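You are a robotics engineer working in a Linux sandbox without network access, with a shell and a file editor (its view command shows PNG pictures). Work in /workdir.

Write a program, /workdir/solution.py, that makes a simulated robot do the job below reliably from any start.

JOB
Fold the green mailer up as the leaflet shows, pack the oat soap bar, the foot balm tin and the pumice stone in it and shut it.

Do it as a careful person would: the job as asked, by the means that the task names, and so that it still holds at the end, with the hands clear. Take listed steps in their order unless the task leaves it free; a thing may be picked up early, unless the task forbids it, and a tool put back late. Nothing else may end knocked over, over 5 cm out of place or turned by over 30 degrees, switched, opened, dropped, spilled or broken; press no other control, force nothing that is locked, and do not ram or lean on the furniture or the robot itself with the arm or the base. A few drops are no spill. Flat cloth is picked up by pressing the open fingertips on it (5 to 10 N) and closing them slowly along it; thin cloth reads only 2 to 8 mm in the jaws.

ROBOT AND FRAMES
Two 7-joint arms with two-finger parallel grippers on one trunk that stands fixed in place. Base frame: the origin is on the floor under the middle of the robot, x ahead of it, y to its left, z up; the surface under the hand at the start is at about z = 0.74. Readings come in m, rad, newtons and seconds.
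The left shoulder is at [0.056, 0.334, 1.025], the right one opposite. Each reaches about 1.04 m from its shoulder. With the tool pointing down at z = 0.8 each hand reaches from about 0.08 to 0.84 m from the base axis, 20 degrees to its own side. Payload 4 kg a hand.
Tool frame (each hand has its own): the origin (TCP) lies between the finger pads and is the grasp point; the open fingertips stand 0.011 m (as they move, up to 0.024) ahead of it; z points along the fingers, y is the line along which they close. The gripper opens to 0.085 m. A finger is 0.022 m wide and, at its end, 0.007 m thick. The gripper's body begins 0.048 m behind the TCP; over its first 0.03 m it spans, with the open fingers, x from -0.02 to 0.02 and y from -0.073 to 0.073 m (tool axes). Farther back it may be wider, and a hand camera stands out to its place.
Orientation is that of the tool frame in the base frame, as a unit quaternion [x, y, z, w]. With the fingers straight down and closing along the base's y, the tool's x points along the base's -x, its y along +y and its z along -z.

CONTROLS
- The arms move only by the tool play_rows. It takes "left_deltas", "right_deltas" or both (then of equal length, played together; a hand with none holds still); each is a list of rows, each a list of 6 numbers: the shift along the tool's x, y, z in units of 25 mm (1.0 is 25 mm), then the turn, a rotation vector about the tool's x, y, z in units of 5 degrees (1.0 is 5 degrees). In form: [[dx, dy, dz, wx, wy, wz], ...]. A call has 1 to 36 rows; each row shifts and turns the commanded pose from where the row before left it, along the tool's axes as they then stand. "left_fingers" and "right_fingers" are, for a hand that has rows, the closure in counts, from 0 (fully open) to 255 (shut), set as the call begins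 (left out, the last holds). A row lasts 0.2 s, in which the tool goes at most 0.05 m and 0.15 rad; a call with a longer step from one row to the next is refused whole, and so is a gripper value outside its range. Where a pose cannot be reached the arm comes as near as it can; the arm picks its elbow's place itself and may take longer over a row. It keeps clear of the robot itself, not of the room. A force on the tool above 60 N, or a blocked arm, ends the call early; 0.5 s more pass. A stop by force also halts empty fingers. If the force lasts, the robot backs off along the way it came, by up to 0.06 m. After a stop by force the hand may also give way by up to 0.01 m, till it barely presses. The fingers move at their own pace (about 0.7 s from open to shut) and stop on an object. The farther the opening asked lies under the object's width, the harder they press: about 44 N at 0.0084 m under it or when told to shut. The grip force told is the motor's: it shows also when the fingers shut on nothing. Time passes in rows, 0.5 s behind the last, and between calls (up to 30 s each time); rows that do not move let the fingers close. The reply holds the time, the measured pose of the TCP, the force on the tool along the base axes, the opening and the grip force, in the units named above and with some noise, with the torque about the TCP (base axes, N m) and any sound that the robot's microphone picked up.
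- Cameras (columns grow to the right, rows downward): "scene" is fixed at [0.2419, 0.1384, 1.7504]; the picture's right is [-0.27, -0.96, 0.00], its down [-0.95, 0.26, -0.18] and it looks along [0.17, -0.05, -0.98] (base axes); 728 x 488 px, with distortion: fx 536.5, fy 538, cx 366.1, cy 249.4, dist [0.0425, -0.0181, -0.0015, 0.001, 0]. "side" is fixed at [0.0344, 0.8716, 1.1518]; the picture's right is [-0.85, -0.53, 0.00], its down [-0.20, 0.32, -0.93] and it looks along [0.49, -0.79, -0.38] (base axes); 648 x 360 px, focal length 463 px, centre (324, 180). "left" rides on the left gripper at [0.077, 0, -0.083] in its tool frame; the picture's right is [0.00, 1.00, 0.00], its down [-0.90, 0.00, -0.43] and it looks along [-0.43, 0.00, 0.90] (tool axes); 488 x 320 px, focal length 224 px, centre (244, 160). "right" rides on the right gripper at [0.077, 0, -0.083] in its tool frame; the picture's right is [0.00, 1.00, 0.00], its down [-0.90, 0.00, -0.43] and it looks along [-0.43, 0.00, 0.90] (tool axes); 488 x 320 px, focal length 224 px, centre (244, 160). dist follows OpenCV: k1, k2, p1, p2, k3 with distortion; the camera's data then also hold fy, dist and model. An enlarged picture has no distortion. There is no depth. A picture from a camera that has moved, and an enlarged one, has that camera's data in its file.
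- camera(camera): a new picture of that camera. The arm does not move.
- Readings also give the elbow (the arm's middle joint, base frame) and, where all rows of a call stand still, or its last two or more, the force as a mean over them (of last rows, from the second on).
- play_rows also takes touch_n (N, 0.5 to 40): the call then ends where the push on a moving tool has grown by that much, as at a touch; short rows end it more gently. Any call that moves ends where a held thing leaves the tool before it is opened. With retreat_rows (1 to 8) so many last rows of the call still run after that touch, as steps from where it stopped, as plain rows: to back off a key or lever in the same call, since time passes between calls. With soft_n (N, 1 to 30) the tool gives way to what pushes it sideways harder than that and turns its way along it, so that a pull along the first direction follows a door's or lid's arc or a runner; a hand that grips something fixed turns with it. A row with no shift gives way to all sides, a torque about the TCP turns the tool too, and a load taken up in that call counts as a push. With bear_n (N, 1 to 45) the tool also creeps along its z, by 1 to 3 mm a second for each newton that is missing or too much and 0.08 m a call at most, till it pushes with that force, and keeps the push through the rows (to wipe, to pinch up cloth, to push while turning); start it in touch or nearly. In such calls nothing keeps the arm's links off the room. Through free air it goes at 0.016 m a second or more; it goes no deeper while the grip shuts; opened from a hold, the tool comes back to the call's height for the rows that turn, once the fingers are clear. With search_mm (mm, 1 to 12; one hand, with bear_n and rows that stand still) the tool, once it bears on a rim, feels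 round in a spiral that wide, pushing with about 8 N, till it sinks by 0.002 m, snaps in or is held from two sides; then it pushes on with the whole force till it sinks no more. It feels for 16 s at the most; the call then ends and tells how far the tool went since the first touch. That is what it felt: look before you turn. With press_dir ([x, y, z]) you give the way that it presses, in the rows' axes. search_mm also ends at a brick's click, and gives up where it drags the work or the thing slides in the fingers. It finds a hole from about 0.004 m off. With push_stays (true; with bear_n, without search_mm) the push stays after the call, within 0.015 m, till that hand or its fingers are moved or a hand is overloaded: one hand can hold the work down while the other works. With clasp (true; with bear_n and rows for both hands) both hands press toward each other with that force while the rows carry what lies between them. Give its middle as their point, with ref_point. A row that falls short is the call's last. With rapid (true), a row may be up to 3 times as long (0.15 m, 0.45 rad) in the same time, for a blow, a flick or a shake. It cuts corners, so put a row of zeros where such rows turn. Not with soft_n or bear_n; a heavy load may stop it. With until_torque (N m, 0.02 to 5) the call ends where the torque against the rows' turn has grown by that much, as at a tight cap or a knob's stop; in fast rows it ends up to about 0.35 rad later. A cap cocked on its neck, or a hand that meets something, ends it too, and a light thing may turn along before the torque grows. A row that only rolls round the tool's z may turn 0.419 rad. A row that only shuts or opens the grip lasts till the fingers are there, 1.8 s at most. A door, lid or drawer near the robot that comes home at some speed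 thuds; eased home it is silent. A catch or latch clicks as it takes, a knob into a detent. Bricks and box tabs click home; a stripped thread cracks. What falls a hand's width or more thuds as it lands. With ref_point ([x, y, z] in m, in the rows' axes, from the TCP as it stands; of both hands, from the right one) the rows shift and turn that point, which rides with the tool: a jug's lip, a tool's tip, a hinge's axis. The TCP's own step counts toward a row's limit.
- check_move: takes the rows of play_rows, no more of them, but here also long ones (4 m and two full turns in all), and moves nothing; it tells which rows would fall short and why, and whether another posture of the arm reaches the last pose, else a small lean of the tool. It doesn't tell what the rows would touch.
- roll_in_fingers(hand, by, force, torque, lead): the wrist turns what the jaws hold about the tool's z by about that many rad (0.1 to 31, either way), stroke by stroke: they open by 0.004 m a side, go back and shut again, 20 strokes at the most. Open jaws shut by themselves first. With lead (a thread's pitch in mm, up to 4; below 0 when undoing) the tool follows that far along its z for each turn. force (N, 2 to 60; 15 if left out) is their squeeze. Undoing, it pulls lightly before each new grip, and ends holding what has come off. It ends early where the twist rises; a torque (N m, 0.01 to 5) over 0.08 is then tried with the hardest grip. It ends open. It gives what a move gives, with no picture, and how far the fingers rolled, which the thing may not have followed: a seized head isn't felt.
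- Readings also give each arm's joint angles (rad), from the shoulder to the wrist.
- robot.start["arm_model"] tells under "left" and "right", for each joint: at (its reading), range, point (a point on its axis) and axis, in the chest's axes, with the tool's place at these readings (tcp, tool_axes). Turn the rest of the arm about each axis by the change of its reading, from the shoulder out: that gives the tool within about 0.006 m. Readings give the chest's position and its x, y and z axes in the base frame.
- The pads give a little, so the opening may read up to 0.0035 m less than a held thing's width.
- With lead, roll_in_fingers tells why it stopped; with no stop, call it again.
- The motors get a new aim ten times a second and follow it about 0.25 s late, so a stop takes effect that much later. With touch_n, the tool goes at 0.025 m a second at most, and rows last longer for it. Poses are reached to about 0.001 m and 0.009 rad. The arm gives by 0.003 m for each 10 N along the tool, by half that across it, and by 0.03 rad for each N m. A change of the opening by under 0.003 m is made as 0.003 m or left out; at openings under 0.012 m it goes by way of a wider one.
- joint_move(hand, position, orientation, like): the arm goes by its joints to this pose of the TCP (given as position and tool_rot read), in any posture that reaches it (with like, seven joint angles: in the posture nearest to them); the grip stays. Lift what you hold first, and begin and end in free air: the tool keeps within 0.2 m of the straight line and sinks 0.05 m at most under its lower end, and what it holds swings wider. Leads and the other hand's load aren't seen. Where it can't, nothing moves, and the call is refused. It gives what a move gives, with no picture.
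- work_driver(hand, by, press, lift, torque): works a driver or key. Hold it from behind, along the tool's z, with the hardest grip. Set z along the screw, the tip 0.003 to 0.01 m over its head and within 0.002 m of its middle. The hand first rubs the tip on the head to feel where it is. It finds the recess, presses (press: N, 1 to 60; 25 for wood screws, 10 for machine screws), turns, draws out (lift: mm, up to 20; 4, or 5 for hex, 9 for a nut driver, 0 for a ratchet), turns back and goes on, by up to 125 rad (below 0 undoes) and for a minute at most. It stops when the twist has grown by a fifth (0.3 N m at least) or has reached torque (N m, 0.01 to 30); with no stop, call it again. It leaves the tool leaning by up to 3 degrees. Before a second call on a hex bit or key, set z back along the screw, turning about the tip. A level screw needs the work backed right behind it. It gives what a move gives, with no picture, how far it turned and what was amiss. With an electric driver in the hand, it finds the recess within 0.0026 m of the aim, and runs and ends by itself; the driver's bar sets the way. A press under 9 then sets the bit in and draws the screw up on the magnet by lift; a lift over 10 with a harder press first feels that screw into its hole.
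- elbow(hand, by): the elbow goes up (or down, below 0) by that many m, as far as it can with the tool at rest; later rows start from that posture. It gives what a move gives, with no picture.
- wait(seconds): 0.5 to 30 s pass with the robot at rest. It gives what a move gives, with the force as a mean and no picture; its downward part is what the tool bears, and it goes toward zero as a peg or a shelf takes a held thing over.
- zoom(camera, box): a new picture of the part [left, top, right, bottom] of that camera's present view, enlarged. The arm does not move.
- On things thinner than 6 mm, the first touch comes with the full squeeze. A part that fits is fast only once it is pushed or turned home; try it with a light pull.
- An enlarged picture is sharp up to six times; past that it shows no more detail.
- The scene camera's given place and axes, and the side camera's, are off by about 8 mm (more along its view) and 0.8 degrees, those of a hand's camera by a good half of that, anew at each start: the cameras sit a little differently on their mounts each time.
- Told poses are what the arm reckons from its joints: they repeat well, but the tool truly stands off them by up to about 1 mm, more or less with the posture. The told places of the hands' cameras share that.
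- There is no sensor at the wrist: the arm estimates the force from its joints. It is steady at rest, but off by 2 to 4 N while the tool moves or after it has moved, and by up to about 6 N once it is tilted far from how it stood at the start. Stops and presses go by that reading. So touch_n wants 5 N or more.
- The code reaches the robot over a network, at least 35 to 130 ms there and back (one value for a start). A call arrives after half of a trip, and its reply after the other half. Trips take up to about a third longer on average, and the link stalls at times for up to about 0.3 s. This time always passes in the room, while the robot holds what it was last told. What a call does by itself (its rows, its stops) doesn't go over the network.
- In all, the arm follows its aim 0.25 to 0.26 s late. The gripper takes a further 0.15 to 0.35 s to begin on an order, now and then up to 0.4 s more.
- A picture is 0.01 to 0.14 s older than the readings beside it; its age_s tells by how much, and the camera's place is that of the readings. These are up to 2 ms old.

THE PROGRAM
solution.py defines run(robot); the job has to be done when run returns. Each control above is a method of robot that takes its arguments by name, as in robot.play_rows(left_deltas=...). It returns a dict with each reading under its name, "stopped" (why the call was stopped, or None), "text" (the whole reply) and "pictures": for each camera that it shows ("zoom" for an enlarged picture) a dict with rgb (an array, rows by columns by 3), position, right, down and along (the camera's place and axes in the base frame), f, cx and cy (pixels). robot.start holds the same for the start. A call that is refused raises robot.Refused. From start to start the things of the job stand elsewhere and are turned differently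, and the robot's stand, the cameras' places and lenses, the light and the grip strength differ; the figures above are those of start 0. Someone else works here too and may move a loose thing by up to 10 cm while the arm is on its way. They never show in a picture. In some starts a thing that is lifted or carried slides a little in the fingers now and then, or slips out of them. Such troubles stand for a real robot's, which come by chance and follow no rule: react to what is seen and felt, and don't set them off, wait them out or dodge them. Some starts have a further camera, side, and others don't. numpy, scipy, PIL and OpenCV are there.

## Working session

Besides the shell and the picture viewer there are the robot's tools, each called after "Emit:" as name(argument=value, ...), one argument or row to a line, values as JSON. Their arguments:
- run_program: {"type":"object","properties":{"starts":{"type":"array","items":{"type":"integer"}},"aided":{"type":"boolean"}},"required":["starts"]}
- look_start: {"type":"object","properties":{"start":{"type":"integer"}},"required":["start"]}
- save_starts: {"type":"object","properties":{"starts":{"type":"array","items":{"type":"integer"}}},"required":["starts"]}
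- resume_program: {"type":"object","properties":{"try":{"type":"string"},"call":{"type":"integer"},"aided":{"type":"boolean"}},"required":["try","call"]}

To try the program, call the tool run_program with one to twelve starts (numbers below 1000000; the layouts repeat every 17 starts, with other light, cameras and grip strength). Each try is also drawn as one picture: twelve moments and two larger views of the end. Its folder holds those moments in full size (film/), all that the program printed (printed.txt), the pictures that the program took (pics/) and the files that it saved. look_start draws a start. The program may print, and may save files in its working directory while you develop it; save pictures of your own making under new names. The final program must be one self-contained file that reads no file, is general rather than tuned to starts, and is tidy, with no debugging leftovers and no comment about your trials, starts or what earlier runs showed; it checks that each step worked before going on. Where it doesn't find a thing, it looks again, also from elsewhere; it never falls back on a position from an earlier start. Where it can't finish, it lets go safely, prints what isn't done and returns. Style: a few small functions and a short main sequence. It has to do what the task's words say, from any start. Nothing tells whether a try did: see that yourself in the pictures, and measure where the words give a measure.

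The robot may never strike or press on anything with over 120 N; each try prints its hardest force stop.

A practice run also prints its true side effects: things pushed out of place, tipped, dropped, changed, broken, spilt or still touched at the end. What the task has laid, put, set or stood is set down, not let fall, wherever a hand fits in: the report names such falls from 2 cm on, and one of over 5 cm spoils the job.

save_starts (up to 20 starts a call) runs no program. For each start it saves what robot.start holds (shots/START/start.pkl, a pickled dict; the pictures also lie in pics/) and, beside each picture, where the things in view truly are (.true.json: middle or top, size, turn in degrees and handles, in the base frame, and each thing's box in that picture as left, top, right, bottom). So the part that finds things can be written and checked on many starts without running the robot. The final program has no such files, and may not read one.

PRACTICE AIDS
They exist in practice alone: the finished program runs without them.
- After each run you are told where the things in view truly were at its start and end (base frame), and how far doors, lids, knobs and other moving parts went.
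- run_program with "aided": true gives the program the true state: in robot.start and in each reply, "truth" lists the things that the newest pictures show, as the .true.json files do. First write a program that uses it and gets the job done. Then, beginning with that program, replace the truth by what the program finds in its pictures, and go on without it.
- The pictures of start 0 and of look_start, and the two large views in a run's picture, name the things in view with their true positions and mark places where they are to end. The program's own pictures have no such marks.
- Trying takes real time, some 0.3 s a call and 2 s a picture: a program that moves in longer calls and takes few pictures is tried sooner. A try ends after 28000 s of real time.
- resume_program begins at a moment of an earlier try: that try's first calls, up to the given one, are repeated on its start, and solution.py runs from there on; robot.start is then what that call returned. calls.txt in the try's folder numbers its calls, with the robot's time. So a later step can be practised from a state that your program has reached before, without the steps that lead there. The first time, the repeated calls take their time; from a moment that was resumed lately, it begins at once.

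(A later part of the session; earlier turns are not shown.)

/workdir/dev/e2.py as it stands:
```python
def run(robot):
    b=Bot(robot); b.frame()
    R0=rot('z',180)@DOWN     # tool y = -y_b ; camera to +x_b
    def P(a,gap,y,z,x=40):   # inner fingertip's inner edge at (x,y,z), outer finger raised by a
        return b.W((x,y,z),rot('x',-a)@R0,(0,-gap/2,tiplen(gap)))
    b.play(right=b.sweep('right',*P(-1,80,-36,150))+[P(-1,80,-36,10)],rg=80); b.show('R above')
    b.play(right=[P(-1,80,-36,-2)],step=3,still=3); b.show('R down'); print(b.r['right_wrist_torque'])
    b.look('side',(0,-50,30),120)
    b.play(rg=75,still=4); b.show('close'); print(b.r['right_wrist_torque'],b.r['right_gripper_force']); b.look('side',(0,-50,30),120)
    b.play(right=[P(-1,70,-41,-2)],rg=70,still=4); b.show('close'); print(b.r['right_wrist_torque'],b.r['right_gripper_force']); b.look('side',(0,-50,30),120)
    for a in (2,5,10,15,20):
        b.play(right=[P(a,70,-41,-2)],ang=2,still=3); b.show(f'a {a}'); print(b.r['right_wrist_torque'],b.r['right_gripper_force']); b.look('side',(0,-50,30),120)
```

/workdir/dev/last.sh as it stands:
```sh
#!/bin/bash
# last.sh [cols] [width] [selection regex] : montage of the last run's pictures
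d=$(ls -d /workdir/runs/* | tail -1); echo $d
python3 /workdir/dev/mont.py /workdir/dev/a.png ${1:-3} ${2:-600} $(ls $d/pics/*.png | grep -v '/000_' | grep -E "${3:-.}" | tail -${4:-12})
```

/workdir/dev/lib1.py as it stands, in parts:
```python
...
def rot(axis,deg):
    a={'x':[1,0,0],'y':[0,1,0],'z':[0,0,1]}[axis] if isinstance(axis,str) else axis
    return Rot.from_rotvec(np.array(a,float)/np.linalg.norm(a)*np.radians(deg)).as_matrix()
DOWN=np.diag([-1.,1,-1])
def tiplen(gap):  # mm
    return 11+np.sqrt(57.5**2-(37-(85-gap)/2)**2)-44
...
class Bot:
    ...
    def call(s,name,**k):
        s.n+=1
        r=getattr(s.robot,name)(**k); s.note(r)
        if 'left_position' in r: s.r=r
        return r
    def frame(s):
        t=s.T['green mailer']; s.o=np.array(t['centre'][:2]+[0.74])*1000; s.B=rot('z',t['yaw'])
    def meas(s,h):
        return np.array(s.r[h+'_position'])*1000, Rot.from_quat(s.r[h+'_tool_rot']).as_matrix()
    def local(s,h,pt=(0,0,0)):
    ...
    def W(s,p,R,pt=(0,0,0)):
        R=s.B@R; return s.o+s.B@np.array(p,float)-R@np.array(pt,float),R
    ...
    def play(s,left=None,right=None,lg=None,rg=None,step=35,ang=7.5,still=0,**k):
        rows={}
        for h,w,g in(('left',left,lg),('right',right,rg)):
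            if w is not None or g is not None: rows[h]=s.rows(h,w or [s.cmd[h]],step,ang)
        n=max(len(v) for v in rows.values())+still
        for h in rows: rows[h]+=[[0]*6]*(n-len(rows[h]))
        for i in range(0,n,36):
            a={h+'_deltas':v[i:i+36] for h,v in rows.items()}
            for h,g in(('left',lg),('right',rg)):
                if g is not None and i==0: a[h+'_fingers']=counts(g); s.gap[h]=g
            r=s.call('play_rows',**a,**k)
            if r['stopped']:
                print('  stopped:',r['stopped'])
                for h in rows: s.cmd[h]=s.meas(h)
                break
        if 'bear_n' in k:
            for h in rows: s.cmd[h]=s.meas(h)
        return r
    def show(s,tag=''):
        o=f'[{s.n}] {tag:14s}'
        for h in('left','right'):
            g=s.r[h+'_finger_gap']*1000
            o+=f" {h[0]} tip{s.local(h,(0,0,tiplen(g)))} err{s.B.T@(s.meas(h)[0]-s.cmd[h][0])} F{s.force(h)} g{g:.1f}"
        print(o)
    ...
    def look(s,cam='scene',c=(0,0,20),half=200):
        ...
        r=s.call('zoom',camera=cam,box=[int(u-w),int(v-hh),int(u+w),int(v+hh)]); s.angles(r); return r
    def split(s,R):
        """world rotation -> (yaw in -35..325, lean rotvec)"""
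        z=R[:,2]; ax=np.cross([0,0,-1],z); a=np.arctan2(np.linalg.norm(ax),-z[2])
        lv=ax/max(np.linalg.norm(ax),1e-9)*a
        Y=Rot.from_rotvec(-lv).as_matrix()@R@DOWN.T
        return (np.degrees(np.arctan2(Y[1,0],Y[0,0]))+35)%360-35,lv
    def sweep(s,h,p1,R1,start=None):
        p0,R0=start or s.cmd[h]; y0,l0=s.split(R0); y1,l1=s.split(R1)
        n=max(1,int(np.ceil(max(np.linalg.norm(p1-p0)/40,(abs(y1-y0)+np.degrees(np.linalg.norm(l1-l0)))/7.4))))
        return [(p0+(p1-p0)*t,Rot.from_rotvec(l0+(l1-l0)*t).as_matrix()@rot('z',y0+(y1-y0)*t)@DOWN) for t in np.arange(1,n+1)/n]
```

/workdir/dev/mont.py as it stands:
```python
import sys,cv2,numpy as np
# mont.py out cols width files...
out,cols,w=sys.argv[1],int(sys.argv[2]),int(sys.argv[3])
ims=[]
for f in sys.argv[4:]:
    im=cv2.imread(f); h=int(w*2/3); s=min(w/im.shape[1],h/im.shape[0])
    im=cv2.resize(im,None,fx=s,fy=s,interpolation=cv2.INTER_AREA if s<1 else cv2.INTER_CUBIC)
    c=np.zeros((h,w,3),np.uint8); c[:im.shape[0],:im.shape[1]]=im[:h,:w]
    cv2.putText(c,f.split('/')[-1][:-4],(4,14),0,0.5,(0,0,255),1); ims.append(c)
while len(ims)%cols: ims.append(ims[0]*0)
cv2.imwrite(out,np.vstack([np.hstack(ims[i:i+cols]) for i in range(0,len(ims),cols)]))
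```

Emit:
run_program(
  starts=[0],
  aided=true,
)

```text
start 0: the program ran to its end; ended at 17 s after 17 calls; force stops 0; side effects: none; picture: runs/006_start0/film.png
truly, at the start (base frame, m): green mailer middle [0.405, 0.232, 0.741], turned -72.0 degrees; oat soap bar middle [0.469, -0.124, 0.755], turned 89.0 degrees; green mailer inside top [0.409, 0.233, 0.743], turned -72.0 degrees; foot balm tin middle [0.391, -0.122, 0.754], turned 89.0 degrees; pumice stone middle [0.313, -0.12, 0.755], turned 89.0 degrees; green mailer left lid wing middle [0.533, 0.376, 0.741], turned to 0.0 degrees (shut 90.0, open 0.0); green mailer left back ear middle [0.45, 0.361, 0.741], turned to 0.0 degrees (shut 90.0, open 0.0); green mailer lid middle [0.562, 0.282, 0.741], turned to -0.0 degrees (shut 90.0, open 0.0); gift tray middle [0.391, -0.122, 0.746], turned 89.0 degrees; green mailer back wall middle [0.485, 0.258, 0.741], turned to -0.0 degrees (shut 90.0, open 0.0); green mailer tuck flap middle [0.636, 0.306, 0.741], turned to -0.0 degrees (shut 90.0, open 0.0); green mailer left outer wall middle [0.37, 0.344, 0.741], turned to -0.0 degrees (shut 90.0, open 0.0); green mailer left wall top middle [0.36, 0.375, 0.741], turned to 0.0 degrees (shut 90.0, open 0.0); green mailer right inner wall middle [0.461, 0.059, 0.741], turned to 0.0 degrees (shut 90.0, open 0.0); green mailer left inner wall middle [0.35, 0.405, 0.741], turned to 0.0 degrees (shut 90.0, open 0.0); green mailer right lid wing middle [0.592, 0.189, 0.741], turned to 0.0 degrees (shut 90.0, open 0.0)
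truly, at the end (base frame, m): green mailer middle [0.405, 0.232, 0.741], turned -72.0 degrees; oat soap bar middle [0.469, -0.124, 0.755], turned 89.0 degrees; green mailer inside top [0.409, 0.233, 0.743], turned -72.0 degrees; foot balm tin middle [0.391, -0.122, 0.754], turned 89.0 degrees; pumice stone middle [0.313, -0.12, 0.755], turned 89.0 degrees; green mailer right front ear middle [0.361, 0.104, 0.741], turned to -0.0 degrees (shut 90.0, open 0.0); green mailer front wall middle [0.327, 0.207, 0.741], turned to 0.0 degrees (shut 90.0, open 0.0); green mailer right outer wall middle [0.441, 0.12, 0.741], turned to -0.0 degrees (shut 90.0, open 0.0); green mailer right wall top middle [0.451, 0.089, 0.741], turned to 0.0 degrees (shut 90.0, open 0.0); green mailer right inner wall middle [0.461, 0.059, 0.741], turned to 0.0 degrees (shut 90.0, open 0.0); green mailer right back ear middle [0.516, 0.154, 0.741], turned to 0.0 degrees (shut 90.0, open 0.0); green mailer back wall middle [0.485, 0.258, 0.741], turned to -0.0 degrees (shut 90.0, open 0.0); green mailer left front ear middle [0.295, 0.311, 0.741], turned to -0.0 degrees (shut 90.0, open 0.0); green mailer left outer wall middle [0.37, 0.344, 0.741], turned to -0.0 degrees (shut 90.0, open 0.0); green mailer left wall top middle [0.36, 0.375, 0.741], turned to 0.0 degrees (shut 90.0, open 0.0); green mailer left lid wing middle [0.533, 0.376, 0.741], turned to 0.0 degrees (shut 90.0, open 0.0)
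truly, parts that move: green mailer left lid wing turns from 90 (shut) to 0 (open) degrees: 0 at the start, 0 to 0 on the way, 0 at the end; green mailer left back ear turns from 90 (shut) to 0 (open) degrees: 0 at the start, 0 to 0 on the way, 0 at the end; green mailer lid turns from 90 (shut) to 0 (open) degrees: -0 at the start, -0 to -0 on the way, -0 at the end; green mailer back wall turns from 90 (shut) to 0 (open) degrees: -0 at the start, -0 to -0 on the way, -0 at the end; green mailer tuck flap turns from 90 (shut) to 0 (open) degrees: -0 at the start, -0 to -0 on the way, -0 at the end; green mailer left outer wall turns from 90 (shut) to 0 (open) degrees: -0 at the start, -0 to -0 on the way, -0 at the end; green mailer left wall top turns from 90 (shut) to 0 (open) degrees: 0 at the start, 0 to 0 on the way, 0 at the end; green mailer right inner wall turns from 90 (shut) to 0 (open) degrees: 0 at the start, 0 to 0 on the way, 0 at the end
[1] R above        l tip[-88.9 142.5 279.2] err[0.  0.  0.1] F[-0.1 -0.1  0.1] g85.2 r tip[ 67.2 -67.7 159.2] err[ 27.3   8.3 149.7] F[1.  0.5 1.8] g80.4
[2] R down         l tip[-88.9 142.5 279.1] err[0. 0. 0.] F[-0.1 -0.   0. ] g85.2 r tip[ 66.8 -67.8 146.8] err[ 26.9   8.2 149.3] F[ 2.   0.  -0.1] g80.4
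[0.43, 0.08, 0.26]
       BOX [0. 0. 1.] yaw-72.0 tilt0
[4] close          l tip[-88.9 142.5 279.1] err[0. 0. 0.] F[-0.1  0.   0. ] g85.2 r tip[ 67.2 -68.3 144.8] err[ 27.2   7.7 149.2] F[1.8 0.  0. ] g75.1
[0.32, 0.22, 0.14] 0.0
       BOX [0. 0. 1.] yaw-72.0 tilt0
[6] close          l tip[-88.9 142.5 279.1] err[0. 0. 0.] F[-0.1 -0.   0.1] g85.2 r tip[ 67.3 -68.4 146.4] err[ 27.4   7.7 149. ] F[ 1.8 -0.1  0.5] g70.3
[0.3, 0.01, 0.07] 0.1
       BOX [0. 0. 1.] yaw-72.0 tilt0
[8] a 2            l tip[-88.8 142.4 279.1] err[ 0.1 -0.   0. ] F[-0.1  0.   0.1] g85.2 r tip[ 67.4 -70.  147.5] err[ 27.5   5.4 148.2] F[-0.1 -0.  -0.5] g70.3
[-0.04, -0.05, 0.02] 0.1
       BOX [0. 0. 1.] yaw-72.0 tilt0
[10] a 5            l tip[-88.9 142.5 279.1] err[0. 0. 0.] F[-0.1  0.   0.1] g85.2 r tip[ 67.6 -71.2 147.9] err[ 27.9   3.7 146.9] F[-0.8  0.4 -0.6] g70.3
[-0.16, 0.07, -0.05] 0.0
       BOX [0. 0. 1.] yaw-72.0 tilt0
[12] a 10           l tip[-88.9 142.5 279.1] err[0. 0. 0.] F[-0.1  0.   0.1] g85.2 r tip[ 68.  -73.7 149.1] err[ 28.4  -0.2 145.1] F[-0.4  0.1 -0.4] g70.3
[0.05, 0.08, 0.15] 0.0
       BOX [0. 0. 1.] yaw-72.0 tilt0
[14] a 15           l tip[-89.  142.4 279.1] err[-0.  -0.1  0. ] F[-0.1  0.   0.1] g85.2 r tip[ 68.4 -76.5 149.9] err[ 28.8  -4.7 143.2] F[-0.   0.2 -0.6] g70.3
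[0.03, 0.18, 0.16] 0.1
       BOX [0. 0. 1.] yaw-72.0 tilt0
[16] a 20           l tip[-88.9 142.5 279.1] err[0. 0. 0.] F[-0.1  0.1  0.1] g85.2 r tip[ 69.2 -78.1 150.8] err[ 29.8  -8.1 141.7] F[ 0.4 -0.1  0. ] g70.3
[0.13, 0.05, 0.09] 0.2
       BOX [0. 0. 1.] yaw-72.0 tilt0
```

```bash
cd /workdir; dev/last.sh; cat $(ls -d runs/* | tail -1)/printed.txt | sed 's/ l tip.*g85.. r/ r/'
```

```text
/workdir/runs/006_start0
[1] R above        r tip[ 67.2 -67.7 159.2] err[ 27.3   8.3 149.7] F[1.  0.5 1.8] g80.4
[2] R down         r tip[ 66.8 -67.8 146.8] err[ 26.9   8.2 149.3] F[ 2.   0.  -0.1] g80.4
[0.43, 0.08, 0.26]
       BOX [0. 0. 1.] yaw-72.0 tilt0
[4] close          r tip[ 67.2 -68.3 144.8] err[ 27.2   7.7 149.2] F[1.8 0.  0. ] g75.1
[0.32, 0.22, 0.14] 0.0
       BOX [0. 0. 1.] yaw-72.0 tilt0
[6] close          r tip[ 67.3 -68.4 146.4] err[ 27.4   7.7 149. ] F[ 1.8 -0.1  0.5] g70.3
[0.3, 0.01, 0.07] 0.1
       BOX [0. 0. 1.] yaw-72.0 tilt0
[8] a 2            r tip[ 67.4 -70.  147.5] err[ 27.5   5.4 148.2] F[-0.1 -0.  -0.5] g70.3
[-0.04, -0.05, 0.02] 0.1
       BOX [0. 0. 1.] yaw-72.0 tilt0
[10] a 5            r tip[ 67.6 -71.2 147.9] err[ 27.9   3.7 146.9] F[-0.8  0.4 -0.6] g70.3
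[-0.16, 0.07, -0.05] 0.0
       BOX [0. 0. 1.] yaw-72.0 tilt0
[12] a 10           r tip[ 68.  -73.7 149.1] err[ 28.4  -0.2 145.1] F[-0.4  0.1 -0.4] g70.3
[0.05, 0.08, 0.15] 0.0
       BOX [0. 0. 1.] yaw-72.0 tilt0
[14] a 15           r tip[ 68.4 -76.5 149.9] err[ 28.8  -4.7 143.2] F[-0.   0.2 -0.6] g70.3
[0.03, 0.18, 0.16] 0.1
       BOX [0. 0. 1.] yaw-72.0 tilt0
[16] a 20           r tip[ 69.2 -78.1 150.8] err[ 29.8  -8.1 141.7] F[ 0.4 -0.1  0. ] g70.3
[0.13, 0.05, 0.09] 0.2
       BOX [0. 0. 1.] yaw-72.0 tilt0
```

View /workdir/dev/a.png

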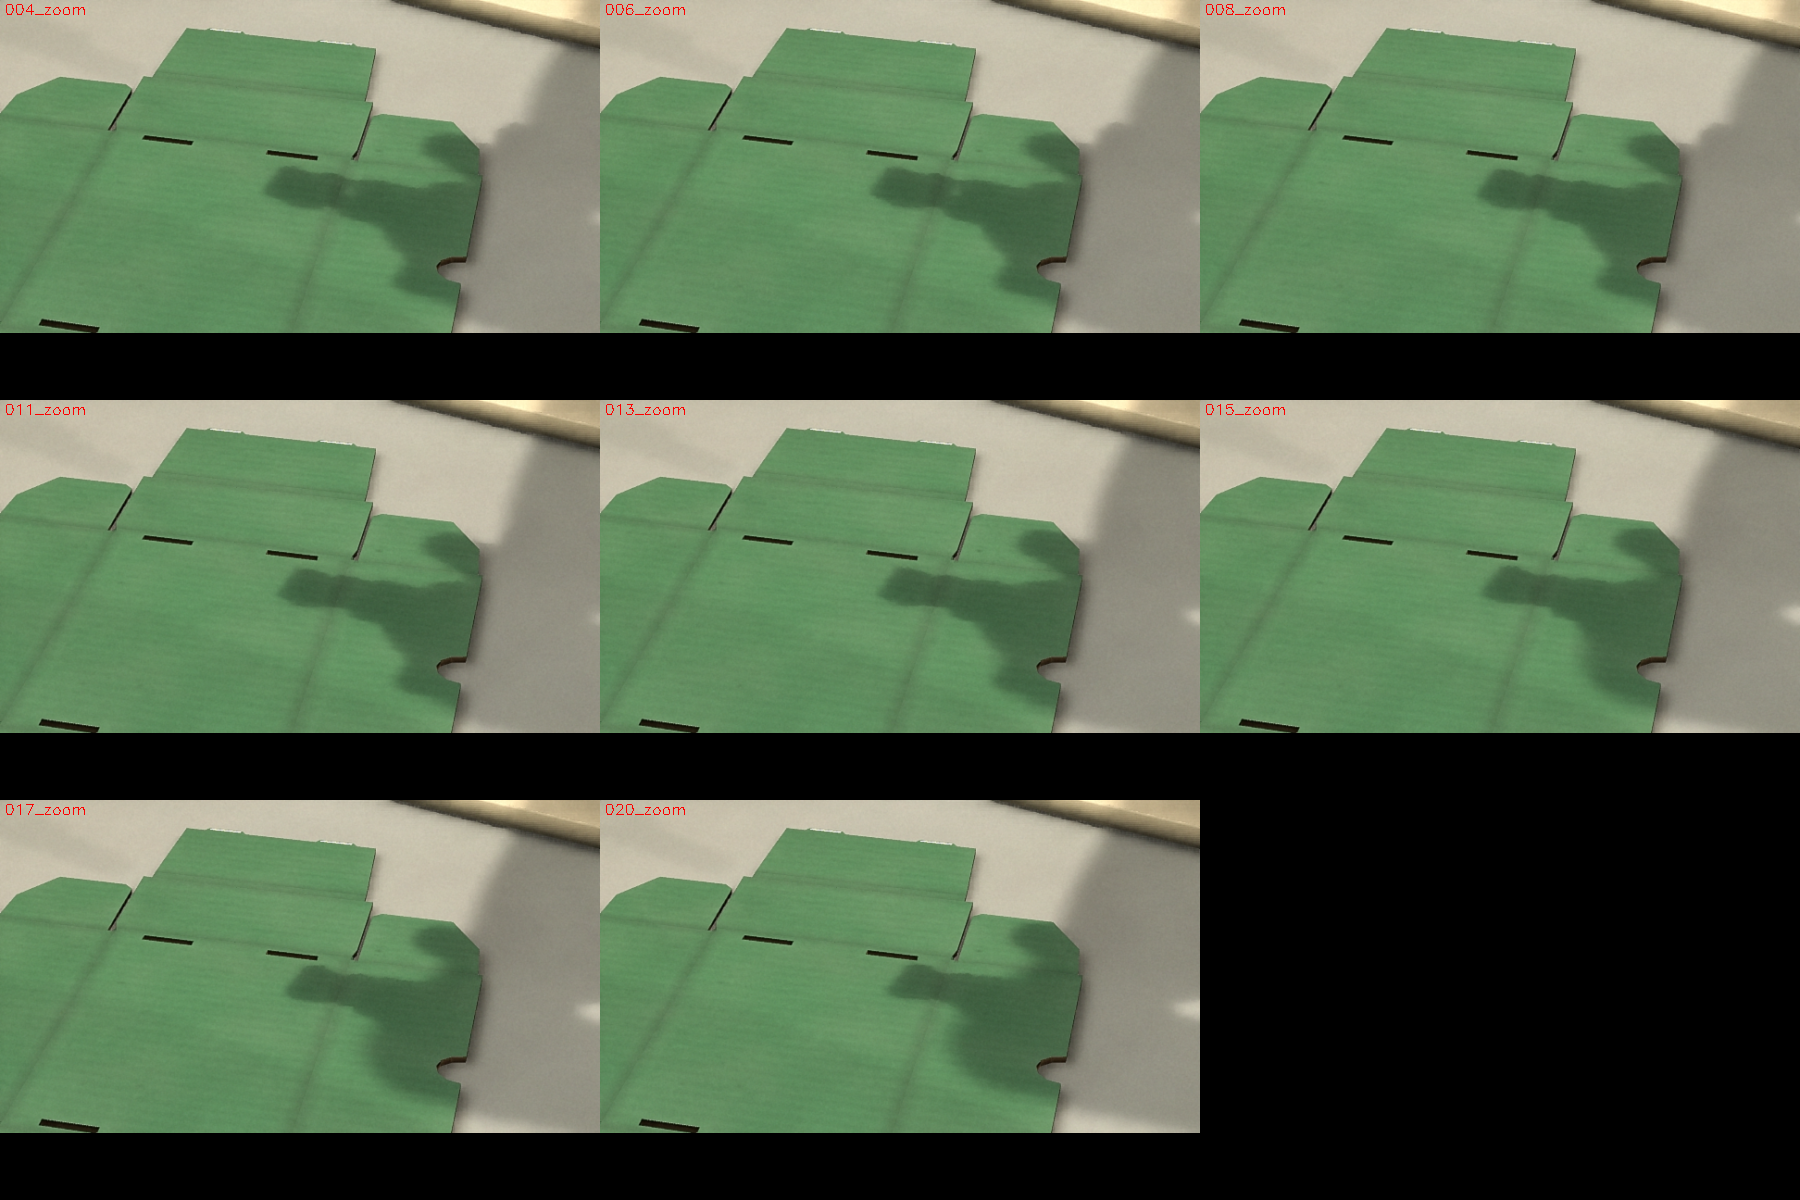

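```bash
cd /workdir; python3 - <<'EOF'
s=open('dev/lib1.py').read()
s=s.replace("""        if 'left_position' in r: s.r=r
""","""        if 'left_position' in r: s.r=r
        if name not in('zoom','camera'):
            for l in r['text'].split('\\n'):
                if not l.startswith(('t:','left_','right_','chest','left joints allow','right joints allow')): print(f'   >{s.n}',l[:400])
""")
s=s.replace("""            if r['stopped']:
                print('  stopped:',r['stopped'])
""","""            if r['stopped'] or 'short' in r['text']:
""")
open('dev/lib1.py','w').write(s)
s=open('dev/e2.py').read()
s=s.replace("    R0=rot","    b.play(left=[(np.array([500,600,1050.]),DOWN)])\n    R0=rot")
open('dev/e2.py','w').write(s)
EOF
cat dev/lib1.py dev/e2.py > solution.py
```

```text
(no output)
```

Emit:
run_program(
  starts=[0],
  aided=true,
)

```text
start 0: the program ran to its end; ended at 19 s after 18 calls; force stops 0; side effects: none; picture: runs/007_start0/film.png
truly, at the start (base frame, m): green mailer middle [0.405, 0.232, 0.741], turned -72.0 degrees; oat soap bar middle [0.469, -0.124, 0.755], turned 89.0 degrees; green mailer inside top [0.409, 0.233, 0.743], turned -72.0 degrees; foot balm tin middle [0.391, -0.122, 0.754], turned 89.0 degrees; pumice stone middle [0.313, -0.12, 0.755], turned 89.0 degrees; green mailer left lid wing middle [0.533, 0.376, 0.741], turned to 0.0 degrees (shut 90.0, open 0.0); green mailer left back ear middle [0.45, 0.361, 0.741], turned to 0.0 degrees (shut 90.0, open 0.0); green mailer lid middle [0.562, 0.282, 0.741], turned to -0.0 degrees (shut 90.0, open 0.0); gift tray middle [0.391, -0.122, 0.746], turned 89.0 degrees; green mailer back wall middle [0.485, 0.258, 0.741], turned to -0.0 degrees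 (shut 90.0, open 0.0); green mailer tuck flap middle [0.636, 0.306, 0.741], turned to -0.0 degrees (shut 90.0, open 0.0); green mailer left outer wall middle [0.37, 0.344, 0.741], turned to -0.0 degrees (shut 90.0, open 0.0); green mailer left wall top middle [0.36, 0.375, 0.741], turned to 0.0 degrees (shut 90.0, open 0.0); green mailer right inner wall middle [0.461, 0.059, 0.741], turned to 0.0 degrees (shut 90.0, open 0.0); green mailer left inner wall middle [0.35, 0.405, 0.741], turned to 0.0 degrees (shut 90.0, open 0.0); green mailer right lid wing middle [0.592, 0.189, 0.741], turned to 0.0 degrees (shut 90.0, open 0.0)
truly, at the end (base frame, m): green mailer middle [0.405, 0.232, 0.741], turned -72.0 degrees; oat soap bar middle [0.469, -0.124, 0.755], turned 89.0 degrees; green mailer inside top [0.409, 0.233, 0.743], turned -72.0 degrees; foot balm tin middle [0.391, -0.122, 0.754], turned 89.0 degrees; pumice stone middle [0.313, -0.12, 0.755], turned 89.0 degrees; green mailer right front ear middle [0.361, 0.104, 0.741], turned to -0.0 degrees (shut 90.0, open 0.0); green mailer front wall middle [0.327, 0.207, 0.741], turned to 0.0 degrees (shut 90.0, open 0.0); green mailer right outer wall middle [0.441, 0.12, 0.741], turned to -0.0 degrees (shut 90.0, open 0.0); green mailer right wall top middle [0.451, 0.089, 0.741], turned to 0.0 degrees (shut 90.0, open 0.0); green mailer right inner wall middle [0.461, 0.059, 0.741], turned to 0.0 degrees (shut 90.0, open 0.0); green mailer right back ear middle [0.516, 0.154, 0.741], turned to 0.0 degrees (shut 90.0, open 0.0); green mailer back wall middle [0.485, 0.258, 0.741], turned to -0.0 degrees (shut 90.0, open 0.0); green mailer left front ear middle [0.295, 0.311, 0.741], turned to -0.0 degrees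 (shut 90.0, open 0.0); green mailer left outer wall middle [0.37, 0.344, 0.741], turned to -0.0 degrees (shut 90.0, open 0.0); green mailer left wall top middle [0.36, 0.375, 0.741], turned to 0.0 degrees (shut 90.0, open 0.0); green mailer left back ear middle [0.45, 0.361, 0.741], turned to 0.0 degrees (shut 90.0, open 0.0)
truly, parts that move: green mailer left lid wing turns from 90 (shut) to 0 (open) degrees: 0 at the start, 0 to 0 on the way, 0 at the end; green mailer left back ear turns from 90 (shut) to 0 (open) degrees: 0 at the start, 0 to 0 on the way, 0 at the end; green mailer lid turns from 90 (shut) to 0 (open) degrees: -0 at the start, -0 to -0 on the way, -0 at the end; green mailer back wall turns from 90 (shut) to 0 (open) degrees: -0 at the start, -0 to -0 on the way, -0 at the end; green mailer tuck flap turns from 90 (shut) to 0 (open) degrees: -0 at the start, -0 to -0 on the way, -0 at the end; green mailer left outer wall turns from 90 (shut) to 0 (open) degrees: -0 at the start, -0 to -0 on the way, -0 at the end; green mailer left wall top turns from 90 (shut) to 0 (open) degrees: 0 at the start, 0 to 0 on the way, 0 at the end; green mailer right inner wall turns from 90 (shut) to 0 (open) degrees: 0 at the start, 0 to 0 on the way, 0 at the end
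2 -68.6 115.4] err[0. 0. 0.] F[1.4 0.2 0.6] g80.4
[0.29, 0.2, 0.17]
       BOX [0. 0. 1.] yaw-72.0 tilt0
[5] close          l tip[-319.5  204.2  300.1] err[1.1 0.2 1. ] F[-2.1  2.5 -1.5] g85.2 r tip[ 62.2 -68.6 113.5] err[0. 0. 0.] F[1.3 0.1 0.6] g75.1
[0.3, 0.19, 0.17] 0.1
       BOX [0. 0. 1.] yaw-72.0 tilt0
   >7 right hand out of reach, approached as far as the arm can: row 1 (row 1: joint 7 at its end (1 is at the shoulder); short by 0.019 m and 0.035 rad)
[7] close          l tip[-319.5  204.2  300.1] err[1.1 0.2 1. ] F[-2.   2.6 -1.8] g85.2 r tip[ 62.2 -68.9 101.4] err[0. 0. 0.] F[ 0.9 -0.3  0.2] g70.3
[0.18, 0.1, 0.16] 0.2
       BOX [0. 0. 1.] yaw-72.0 tilt0
   >9 right hand out of reach, approached as far as the arm can: row 1 (row 1: joint 7 at its end (1 is at the shoulder); short by 0.01 m and 0.017 rad)
[9] a 2            l tip[-319.5  204.2  300.1] err[1.1 0.2 1. ] F[-1.9  2.6 -1.9] g85.2 r tip[ 61.9 -71.1  90.2] err[0. 0. 0.] F[-0.1  0.   0.5] g70.3
[0.0, 0.0, 0.08] 0.1
       BOX [0. 0. 1.] yaw-72.0 tilt0
   >11 right hand out of reach, approached as far as the arm can: row 1 (row 1: joint 7 at its end (1 is at the shoulder); short by 0.009 m and 0.017 rad)
[11] a 5            l tip[-319.5  204.2  300.1] err[1.1 0.2 1. ] F[-2.   2.5 -1.8] g85.2 r tip[ 61. -73.  81.] err[0. 0. 0.] F[ 1.3 -0.1  0.6] g70.3
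[0.26, 0.01, 0.28] 0.1
       BOX [0. 0. 1.] yaw-72.0 tilt0
   >13 right hand out of reach, approached as far as the arm can: row 1 (row 1: joint 7 at its end (1 is at the shoulder); short by 0.01 m and 0.035 rad)
[13] a 10           l tip[-319.4  204.2  300.1] err[1.2 0.1 1. ] F[-2.2  2.5 -1.7] g85.2 r tip[ 60.2 -72.6  79.9] err[0. 0. 0.] F[0.5 0.2 0.4] g70.3
[0.09, 0.14, 0.17] 0.0
       BOX [0. 0. 1.] yaw-72.0 tilt0
   >15 right hand out of reach, approached as far as the arm can: row 1 (row 1: joint 7 at its end (1 is at the shoulder); short by 0.007 m and 0.035 rad)
[15] a 15           l tip[-319.5  204.2  300.1] err[1.1 0.2 1. ] F[-2.2  2.5 -1.6] g85.2 r tip[ 61.  -72.9  77.8] err[0. 0. 0.] F[ 0.8 -0.2  0.6] g70.3
[0.03, 0.09, 0.15] 0.0
       BOX [0. 0. 1.] yaw-72.0 tilt0
   >17 right hand out of reach, approached as far as the arm can: row 1 (row 1: joint 7 at its end (1 is at the shoulder); short by 0.006 m and 0.035 rad)
[17] a 20           l tip[-319.5  204.2  300.1] err[1.1 0.2 1. ] F[-2.2  2.5 -1.7] g85.2 r tip[ 61.5 -73.4  76.6] err[0. 0. 0.] F[ 0.9 -0.5  0.4] g70.3
[0.12, -0.05, 0.15] 0.0
       BOX [0. 0. 1.] yaw-72.0 tilt0
```

```bash
cd /workdir; dev/last.sh
```

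```text
/workdir/runs/007_start0
```

View /workdir/dev/a.png

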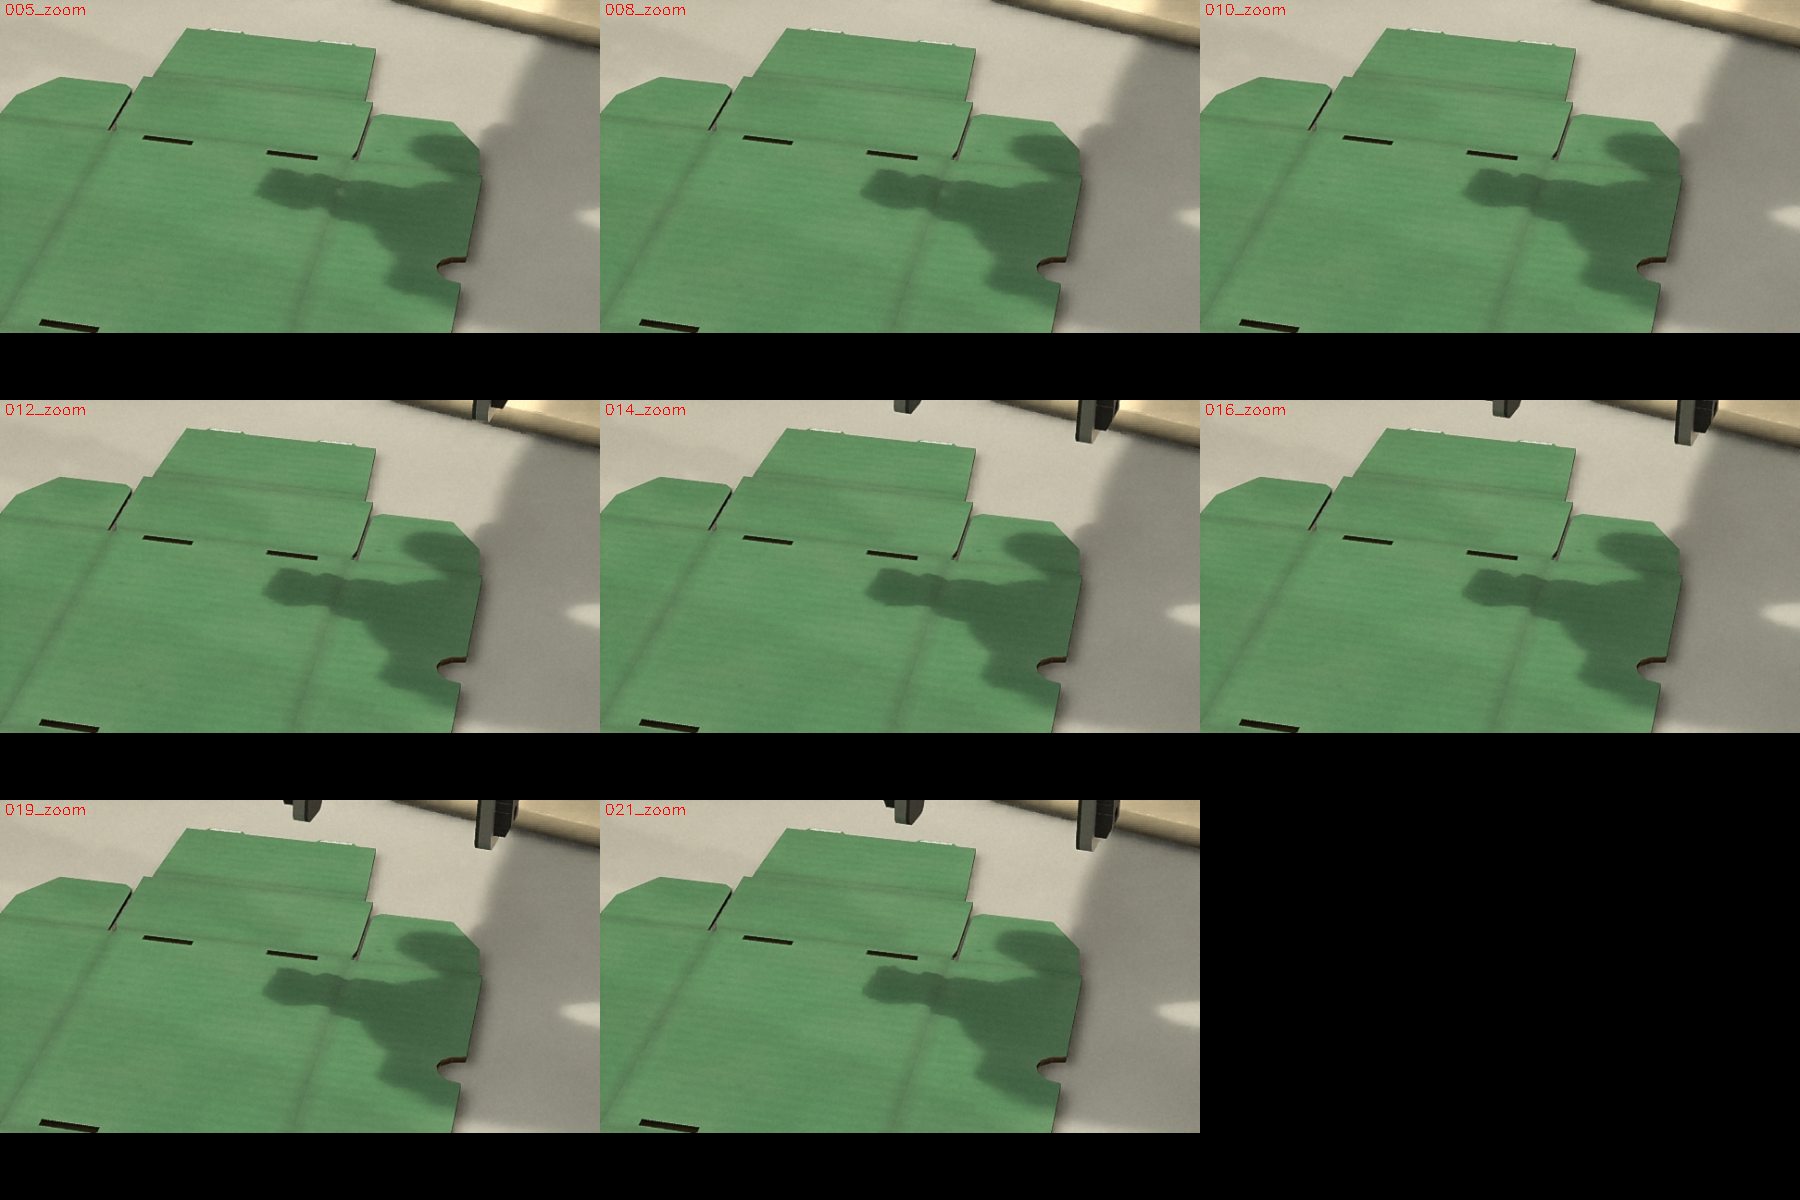

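```bash
cd /workdir; python3 - <<'EOF'
s=open('dev/lib1.py').read()
s=s.replace("def split(s,R):","def split(s,R,h):").replace("return (np.degrees(np.arctan2(Y[1,0],Y[0,0]))+35)%360-35,lv","lo=-35 if h=='left' else -305\n        return (np.degrees(np.arctan2(Y[1,0],Y[0,0]))-lo)%360+lo,lv")
s=s.replace("s.split(R0)","s.split(R0,h)").replace("s.split(R1)","s.split(R1,h)")
s=s.replace("def show(s,tag=''):","def show(s,tag='',hs=('left','right')):").replace("""        for h in('left','right'):
            g=s.r""","""        for h in hs:
            g=s.r""").replace("g{g:.1f}\"","g{g:.1f}/{s.r[h+'_gripper_force']:.0f} T{s.B.T@np.array(s.r[h+'_wrist_torque'])*100}\"")
open('dev/lib1.py','w').write(s)
EOF
cat > dev/e2.py <<'EOF'
def run(robot):
    b=Bot(robot); b.frame(); H=['right']
    b.play(left=[(np.array([500,600,1050.]),DOWN)])
    R0=DOWN
    def P(a,gap,y,z,x=40):   # inner fingertip's inner edge at (x,y,z), outer finger raised by a
        return b.W((x,y,z),rot('x',-a)@R0,(0,gap/2,tiplen(gap)))
    b.play(right=b.sweep('right',*P(-1,80,-36,150))+[P(-1,80,-36,10)],rg=80); b.show('R above',H)
    b.play(right=[P(-1,80,-36,-2)],step=3,still=3); b.show('R down',H)
    b.look('side',(0,-50,30),120)
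    b.play(rg=75,still=4); b.show('close',H);  b.look('side',(0,-50,30),120)
    b.play(right=[P(-1,70,-41,-2)],rg=70,still=4); b.show('close',H);  b.look('side',(0,-50,30),120)
    for a in (2,5,10,15,20):
        b.play(right=[P(a,70,-41,-2)],ang=2,still=3); b.show(f'a {a}',H); b.look('side',(0,-50,30),120)
EOF
cat dev/lib1.py dev/e2.py > solution.py
```

```text
(no output)
```

Emit:
run_program(
  starts=[0],
  aided=true,
)

```text
start 0: the program ran to its end; ended at 24 s after 18 calls; force stops 0; side effects: gift mailer is still touched; picture: runs/008_start0/film.png
truly, at the start (base frame, m): green mailer middle [0.405, 0.232, 0.741], turned -72.0 degrees; oat soap bar middle [0.469, -0.124, 0.755], turned 89.0 degrees; green mailer inside top [0.409, 0.233, 0.743], turned -72.0 degrees; foot balm tin middle [0.391, -0.122, 0.754], turned 89.0 degrees; pumice stone middle [0.313, -0.12, 0.755], turned 89.0 degrees; green mailer left lid wing middle [0.533, 0.376, 0.741], turned to 0.0 degrees (shut 90.0, open 0.0); green mailer left back ear middle [0.45, 0.361, 0.741], turned to 0.0 degrees (shut 90.0, open 0.0); green mailer lid middle [0.562, 0.282, 0.741], turned to -0.0 degrees (shut 90.0, open 0.0); gift tray middle [0.391, -0.122, 0.746], turned 89.0 degrees; green mailer back wall middle [0.485, 0.258, 0.741], turned to -0.0 degrees (shut 90.0, open 0.0); green mailer tuck flap middle [0.636, 0.306, 0.741], turned to -0.0 degrees (shut 90.0, open 0.0); green mailer left outer wall middle [0.37, 0.344, 0.741], turned to -0.0 degrees (shut 90.0, open 0.0); green mailer left wall top middle [0.36, 0.375, 0.741], turned to 0.0 degrees (shut 90.0, open 0.0); green mailer right inner wall middle [0.461, 0.059, 0.741], turned to 0.0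 degrees (shut 90.0, open 0.0); green mailer left inner wall middle [0.35, 0.405, 0.741], turned to 0.0 degrees (shut 90.0, open 0.0); green mailer right lid wing middle [0.592, 0.189, 0.741], turned to 0.0 degrees (shut 90.0, open 0.0)
truly, at the end (base frame, m): green mailer middle [0.407, 0.233, 0.742], turned -72.0 degrees; oat soap bar middle [0.469, -0.124, 0.755], turned 89.0 degrees; green mailer inside top [0.411, 0.234, 0.743], turned -72.0 degrees; foot balm tin middle [0.391, -0.122, 0.754], turned 89.0 degrees; pumice stone middle [0.313, -0.12, 0.755], turned 89.0 degrees; green mailer front wall middle [0.328, 0.208, 0.742], turned to 0.5 degrees (shut 90.0, open 0.0); green mailer right front ear middle [0.362, 0.104, 0.742], turned to 0.0 degrees (shut 90.0, open 0.0); green mailer right outer wall middle [0.443, 0.121, 0.742], turned to 0.0 degrees (shut 90.0, open 0.0); green mailer right wall top middle [0.453, 0.09, 0.742], turned to 0.0 degrees (shut 90.0, open 0.0); green mailer left front ear middle [0.296, 0.311, 0.742], turned to 0.0 degrees (shut 90.0, open 0.0); green mailer back wall middle [0.486, 0.258, 0.742], turned to -0.0 degrees (shut 90.0, open 0.0); green mailer right inner wall middle [0.462, 0.06, 0.742], turned to 0.0 degrees (shut 90.0, open 0.0); green mailer right back ear middle [0.518, 0.154, 0.742], turned to 0.0 degrees (shut 90.0, open 0.0); green mailer left outer wall middle [0.371, 0.345, 0.742], turned to 0.0 degrees (shut 90.0, open 0.0); green mailer left wall top middle [0.361, 0.375, 0.742], turned to 0.0 degrees (shut 90.0, open 0.0); green mailer left back ear middle [0.451, 0.361, 0.742], turned to 0.0 degrees (shut 90.0, open 0.0)
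truly, parts that move: green mailer left lid wing turns from 90 (shut) to 0 (open) degrees: 0 at the start, 0 to 0 on the way, 0 at the end; green mailer left back ear turns from 90 (shut) to 0 (open) degrees: 0 at the start, 0 to 0 on the way, 0 at the end; green mailer lid turns from 90 (shut) to 0 (open) degrees: -0 at the start, -0 to -0 on the way, -0 at the end; green mailer back wall turns from 90 (shut) to 0 (open) degrees: -0 at the start, -0 to -0 on the way, -0 at the end; green mailer tuck flap turns from 90 (shut) to 0 (open) degrees: -0 at the start, -0 to -0 on the way, -0 at the end; green mailer left outer wall turns from 90 (shut) to 0 (open) degrees: -0 at the start, -0 to -0 on the way, 0 at the end; green mailer left wall top turns from 90 (shut) to 0 (open) degrees: 0 at the start, 0 to 0 on the way, 0 at the end; green mailer right inner wall turns from 90 (shut) to 0 (open) degrees: 0 at the start, 0 to 0 on the way, 0 at the end
[2] R above        r tip[ 40.1 -75.6   9.3] err[ 0.   0.4 -0.2] F[1.1 1.2 1. ] g80.4/0 T[-17.   28.6  13. ]
[3] R down         r tip[ 40.  -73.7   0.9] err[-0.   2.2  3.3] F[1.8 0.1 5. ] g80.8/2 T[13.5  9.3  9. ]
       BOX [0. 0. 1.] yaw-72.0 tilt0
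[5] close          r tip[ 39.4 -73.5   1. ] err[-0.5  2.3  5.3] F[1.7 0.2 7.3] g75.6/3 T[31.3 -0.7 -3. ]
       BOX [-0.6  1.3  1. ] yaw-72.0 tilt0
   >7 stopped in row 4 (right hand): the held thing left the tool; the commanded pose is now the measured one
[7] close          r tip[ 39.4 -75.1   1.5] err[0. 0. 0.] F[1.  0.1 6.4] g69.6/0 T[ 4.7 11.1  5. ]
       BOX [-0.3  2.2  2. ] yaw-72.0 tilt0
[9] a 2            r tip[ 39.3 -73.1   3. ] err[-0.6  2.7  3.7] F[-0.2  0.6  6.3] g70.1/2 T[30.7 -8.9  3. ]
       BOX [-0.   3.2  1. ] yaw-72.0 tilt0
[11] a 5            r tip[ 39.3 -73.    5. ] err[-0.7  2.7  4. ] F[-0.7  0.9  6.5] g70.1/2 T[17.1 -2.4 16. ]
       BOX [-0.   3.2  1. ] yaw-72.0 tilt0
[13] a 10           r tip[ 39.3 -72.    7.9] err[-0.6  3.3  3.7] F[0.6 1.1 6.9] g70.3/2 T[36.7  2.8 10. ]
       BOX [-0.   3.2  1. ] yaw-72.0 tilt0
[15] a 15           r tip[ 39.5 -71.2  10.9] err[-0.4  3.5  3.8] F[0.5 2.  6.8] g70.3/2 T[15.5  5.5 24. ]
       BOX [-0.   3.2  1. ] yaw-72.0 tilt0
[17] a 20           r tip[ 39.7 -69.6  12.8] err[-0.2  4.1  2.8] F[0.4 2.2 5.4] g70.3/1 T[19.9  6.2 23. ]
       BOX [-0.3  2.2  2. ] yaw-72.0 tilt0
```

```bash
cd /workdir; dev/last.sh 3 500
```

```text
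/workdir/runs/008_start0
```

View /workdir/dev/a.png

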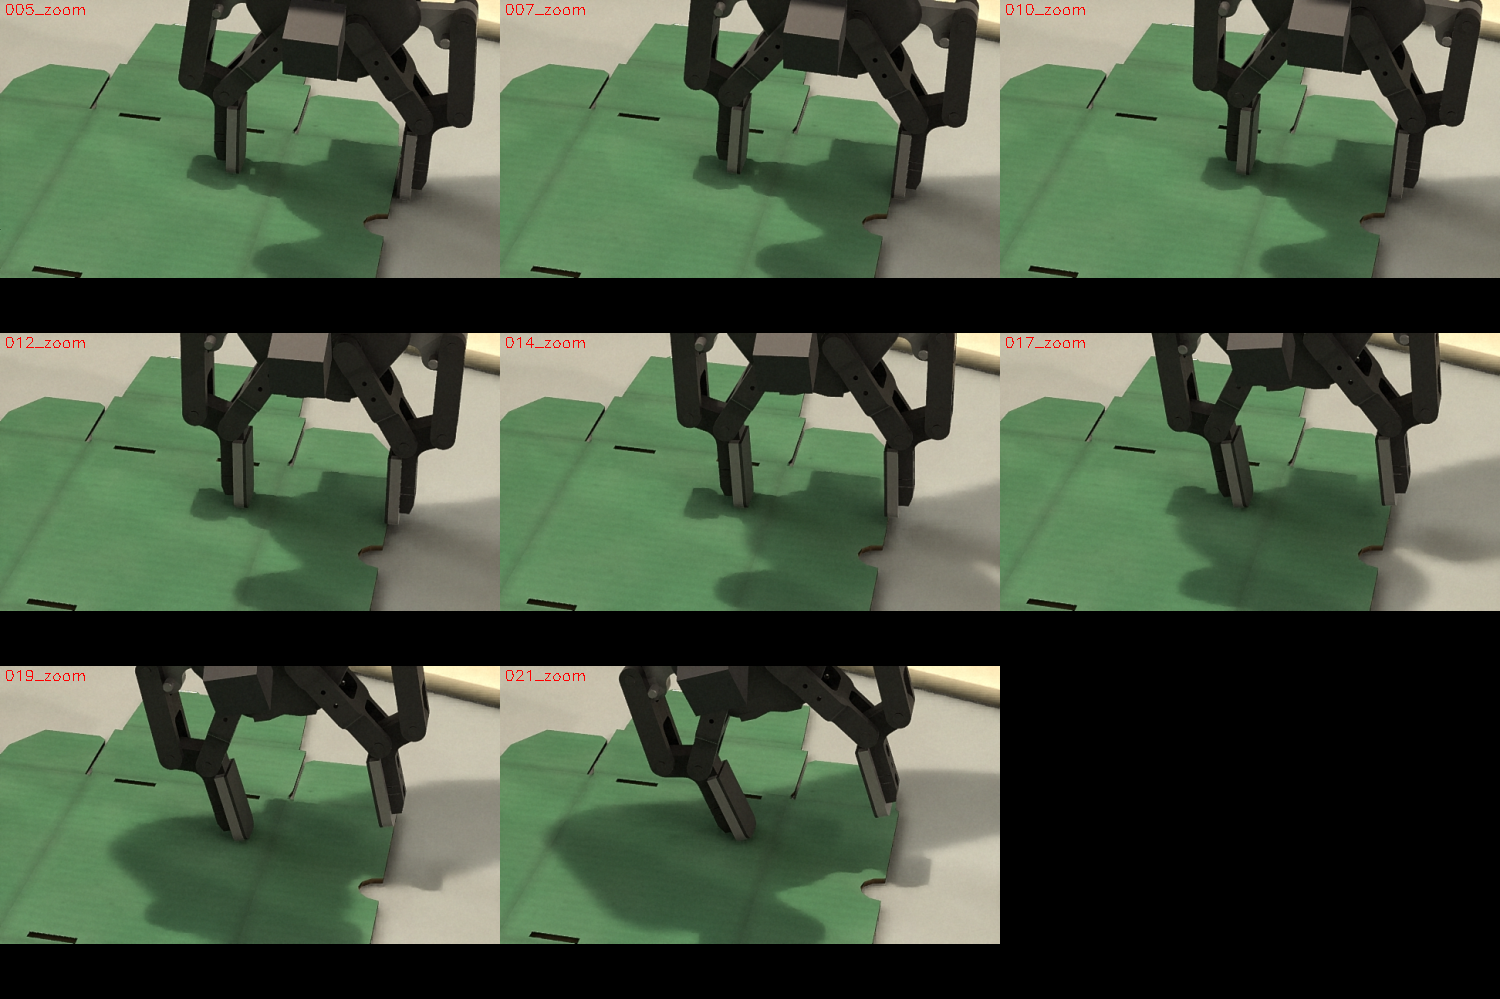

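```bash
cd /workdir; cat > dev/e3.py <<'EOF'
def run(robot):
    b=Bot(robot); b.frame(); H=['right']
    tip=(0,0,24.2)
    RL=rot('y',-25)@rot('z',270)@DOWN
    RR=DOWN
    b.play(left=b.sweep('left',*b.W((30,20,150),RL,tip))+[b.W((30,20,15),RL,tip)],lg=0,step=45)
    b.play(left=[b.W((30,20,-1),RL,tip)],step=3,still=3); b.show('L press',['left'])
    b.play(right=b.sweep('right',*b.W((30,-125,200),RR,tip))+[b.W((30,-125,10),RR,tip)],rg=0); b.show('R above',H)
    b.play(right=[b.W((30,-125,-1),RR,tip)],step=3,still=3); b.show('R down',H)
    for y in np.arange(-120,-115.9,1):
        b.play(right=[b.W((30,y,-1),RR,tip)],step=3,still=3); b.show(f'R y {y}')
    b.look('side',(30,-100,20),60)
    for y,z in ((-115,1),(-114,3),(-113,6),(-111,10),(-108,16),(-103,24)):
        b.play(right=[b.W((30,y,z),RR,tip)],step=1,still=3); b.show(f'R {y} {z}'); b.look('side',(30,-100,20),60)
EOF
cat dev/lib1.py dev/e3.py > solution.py
```

```text
(no output)
```

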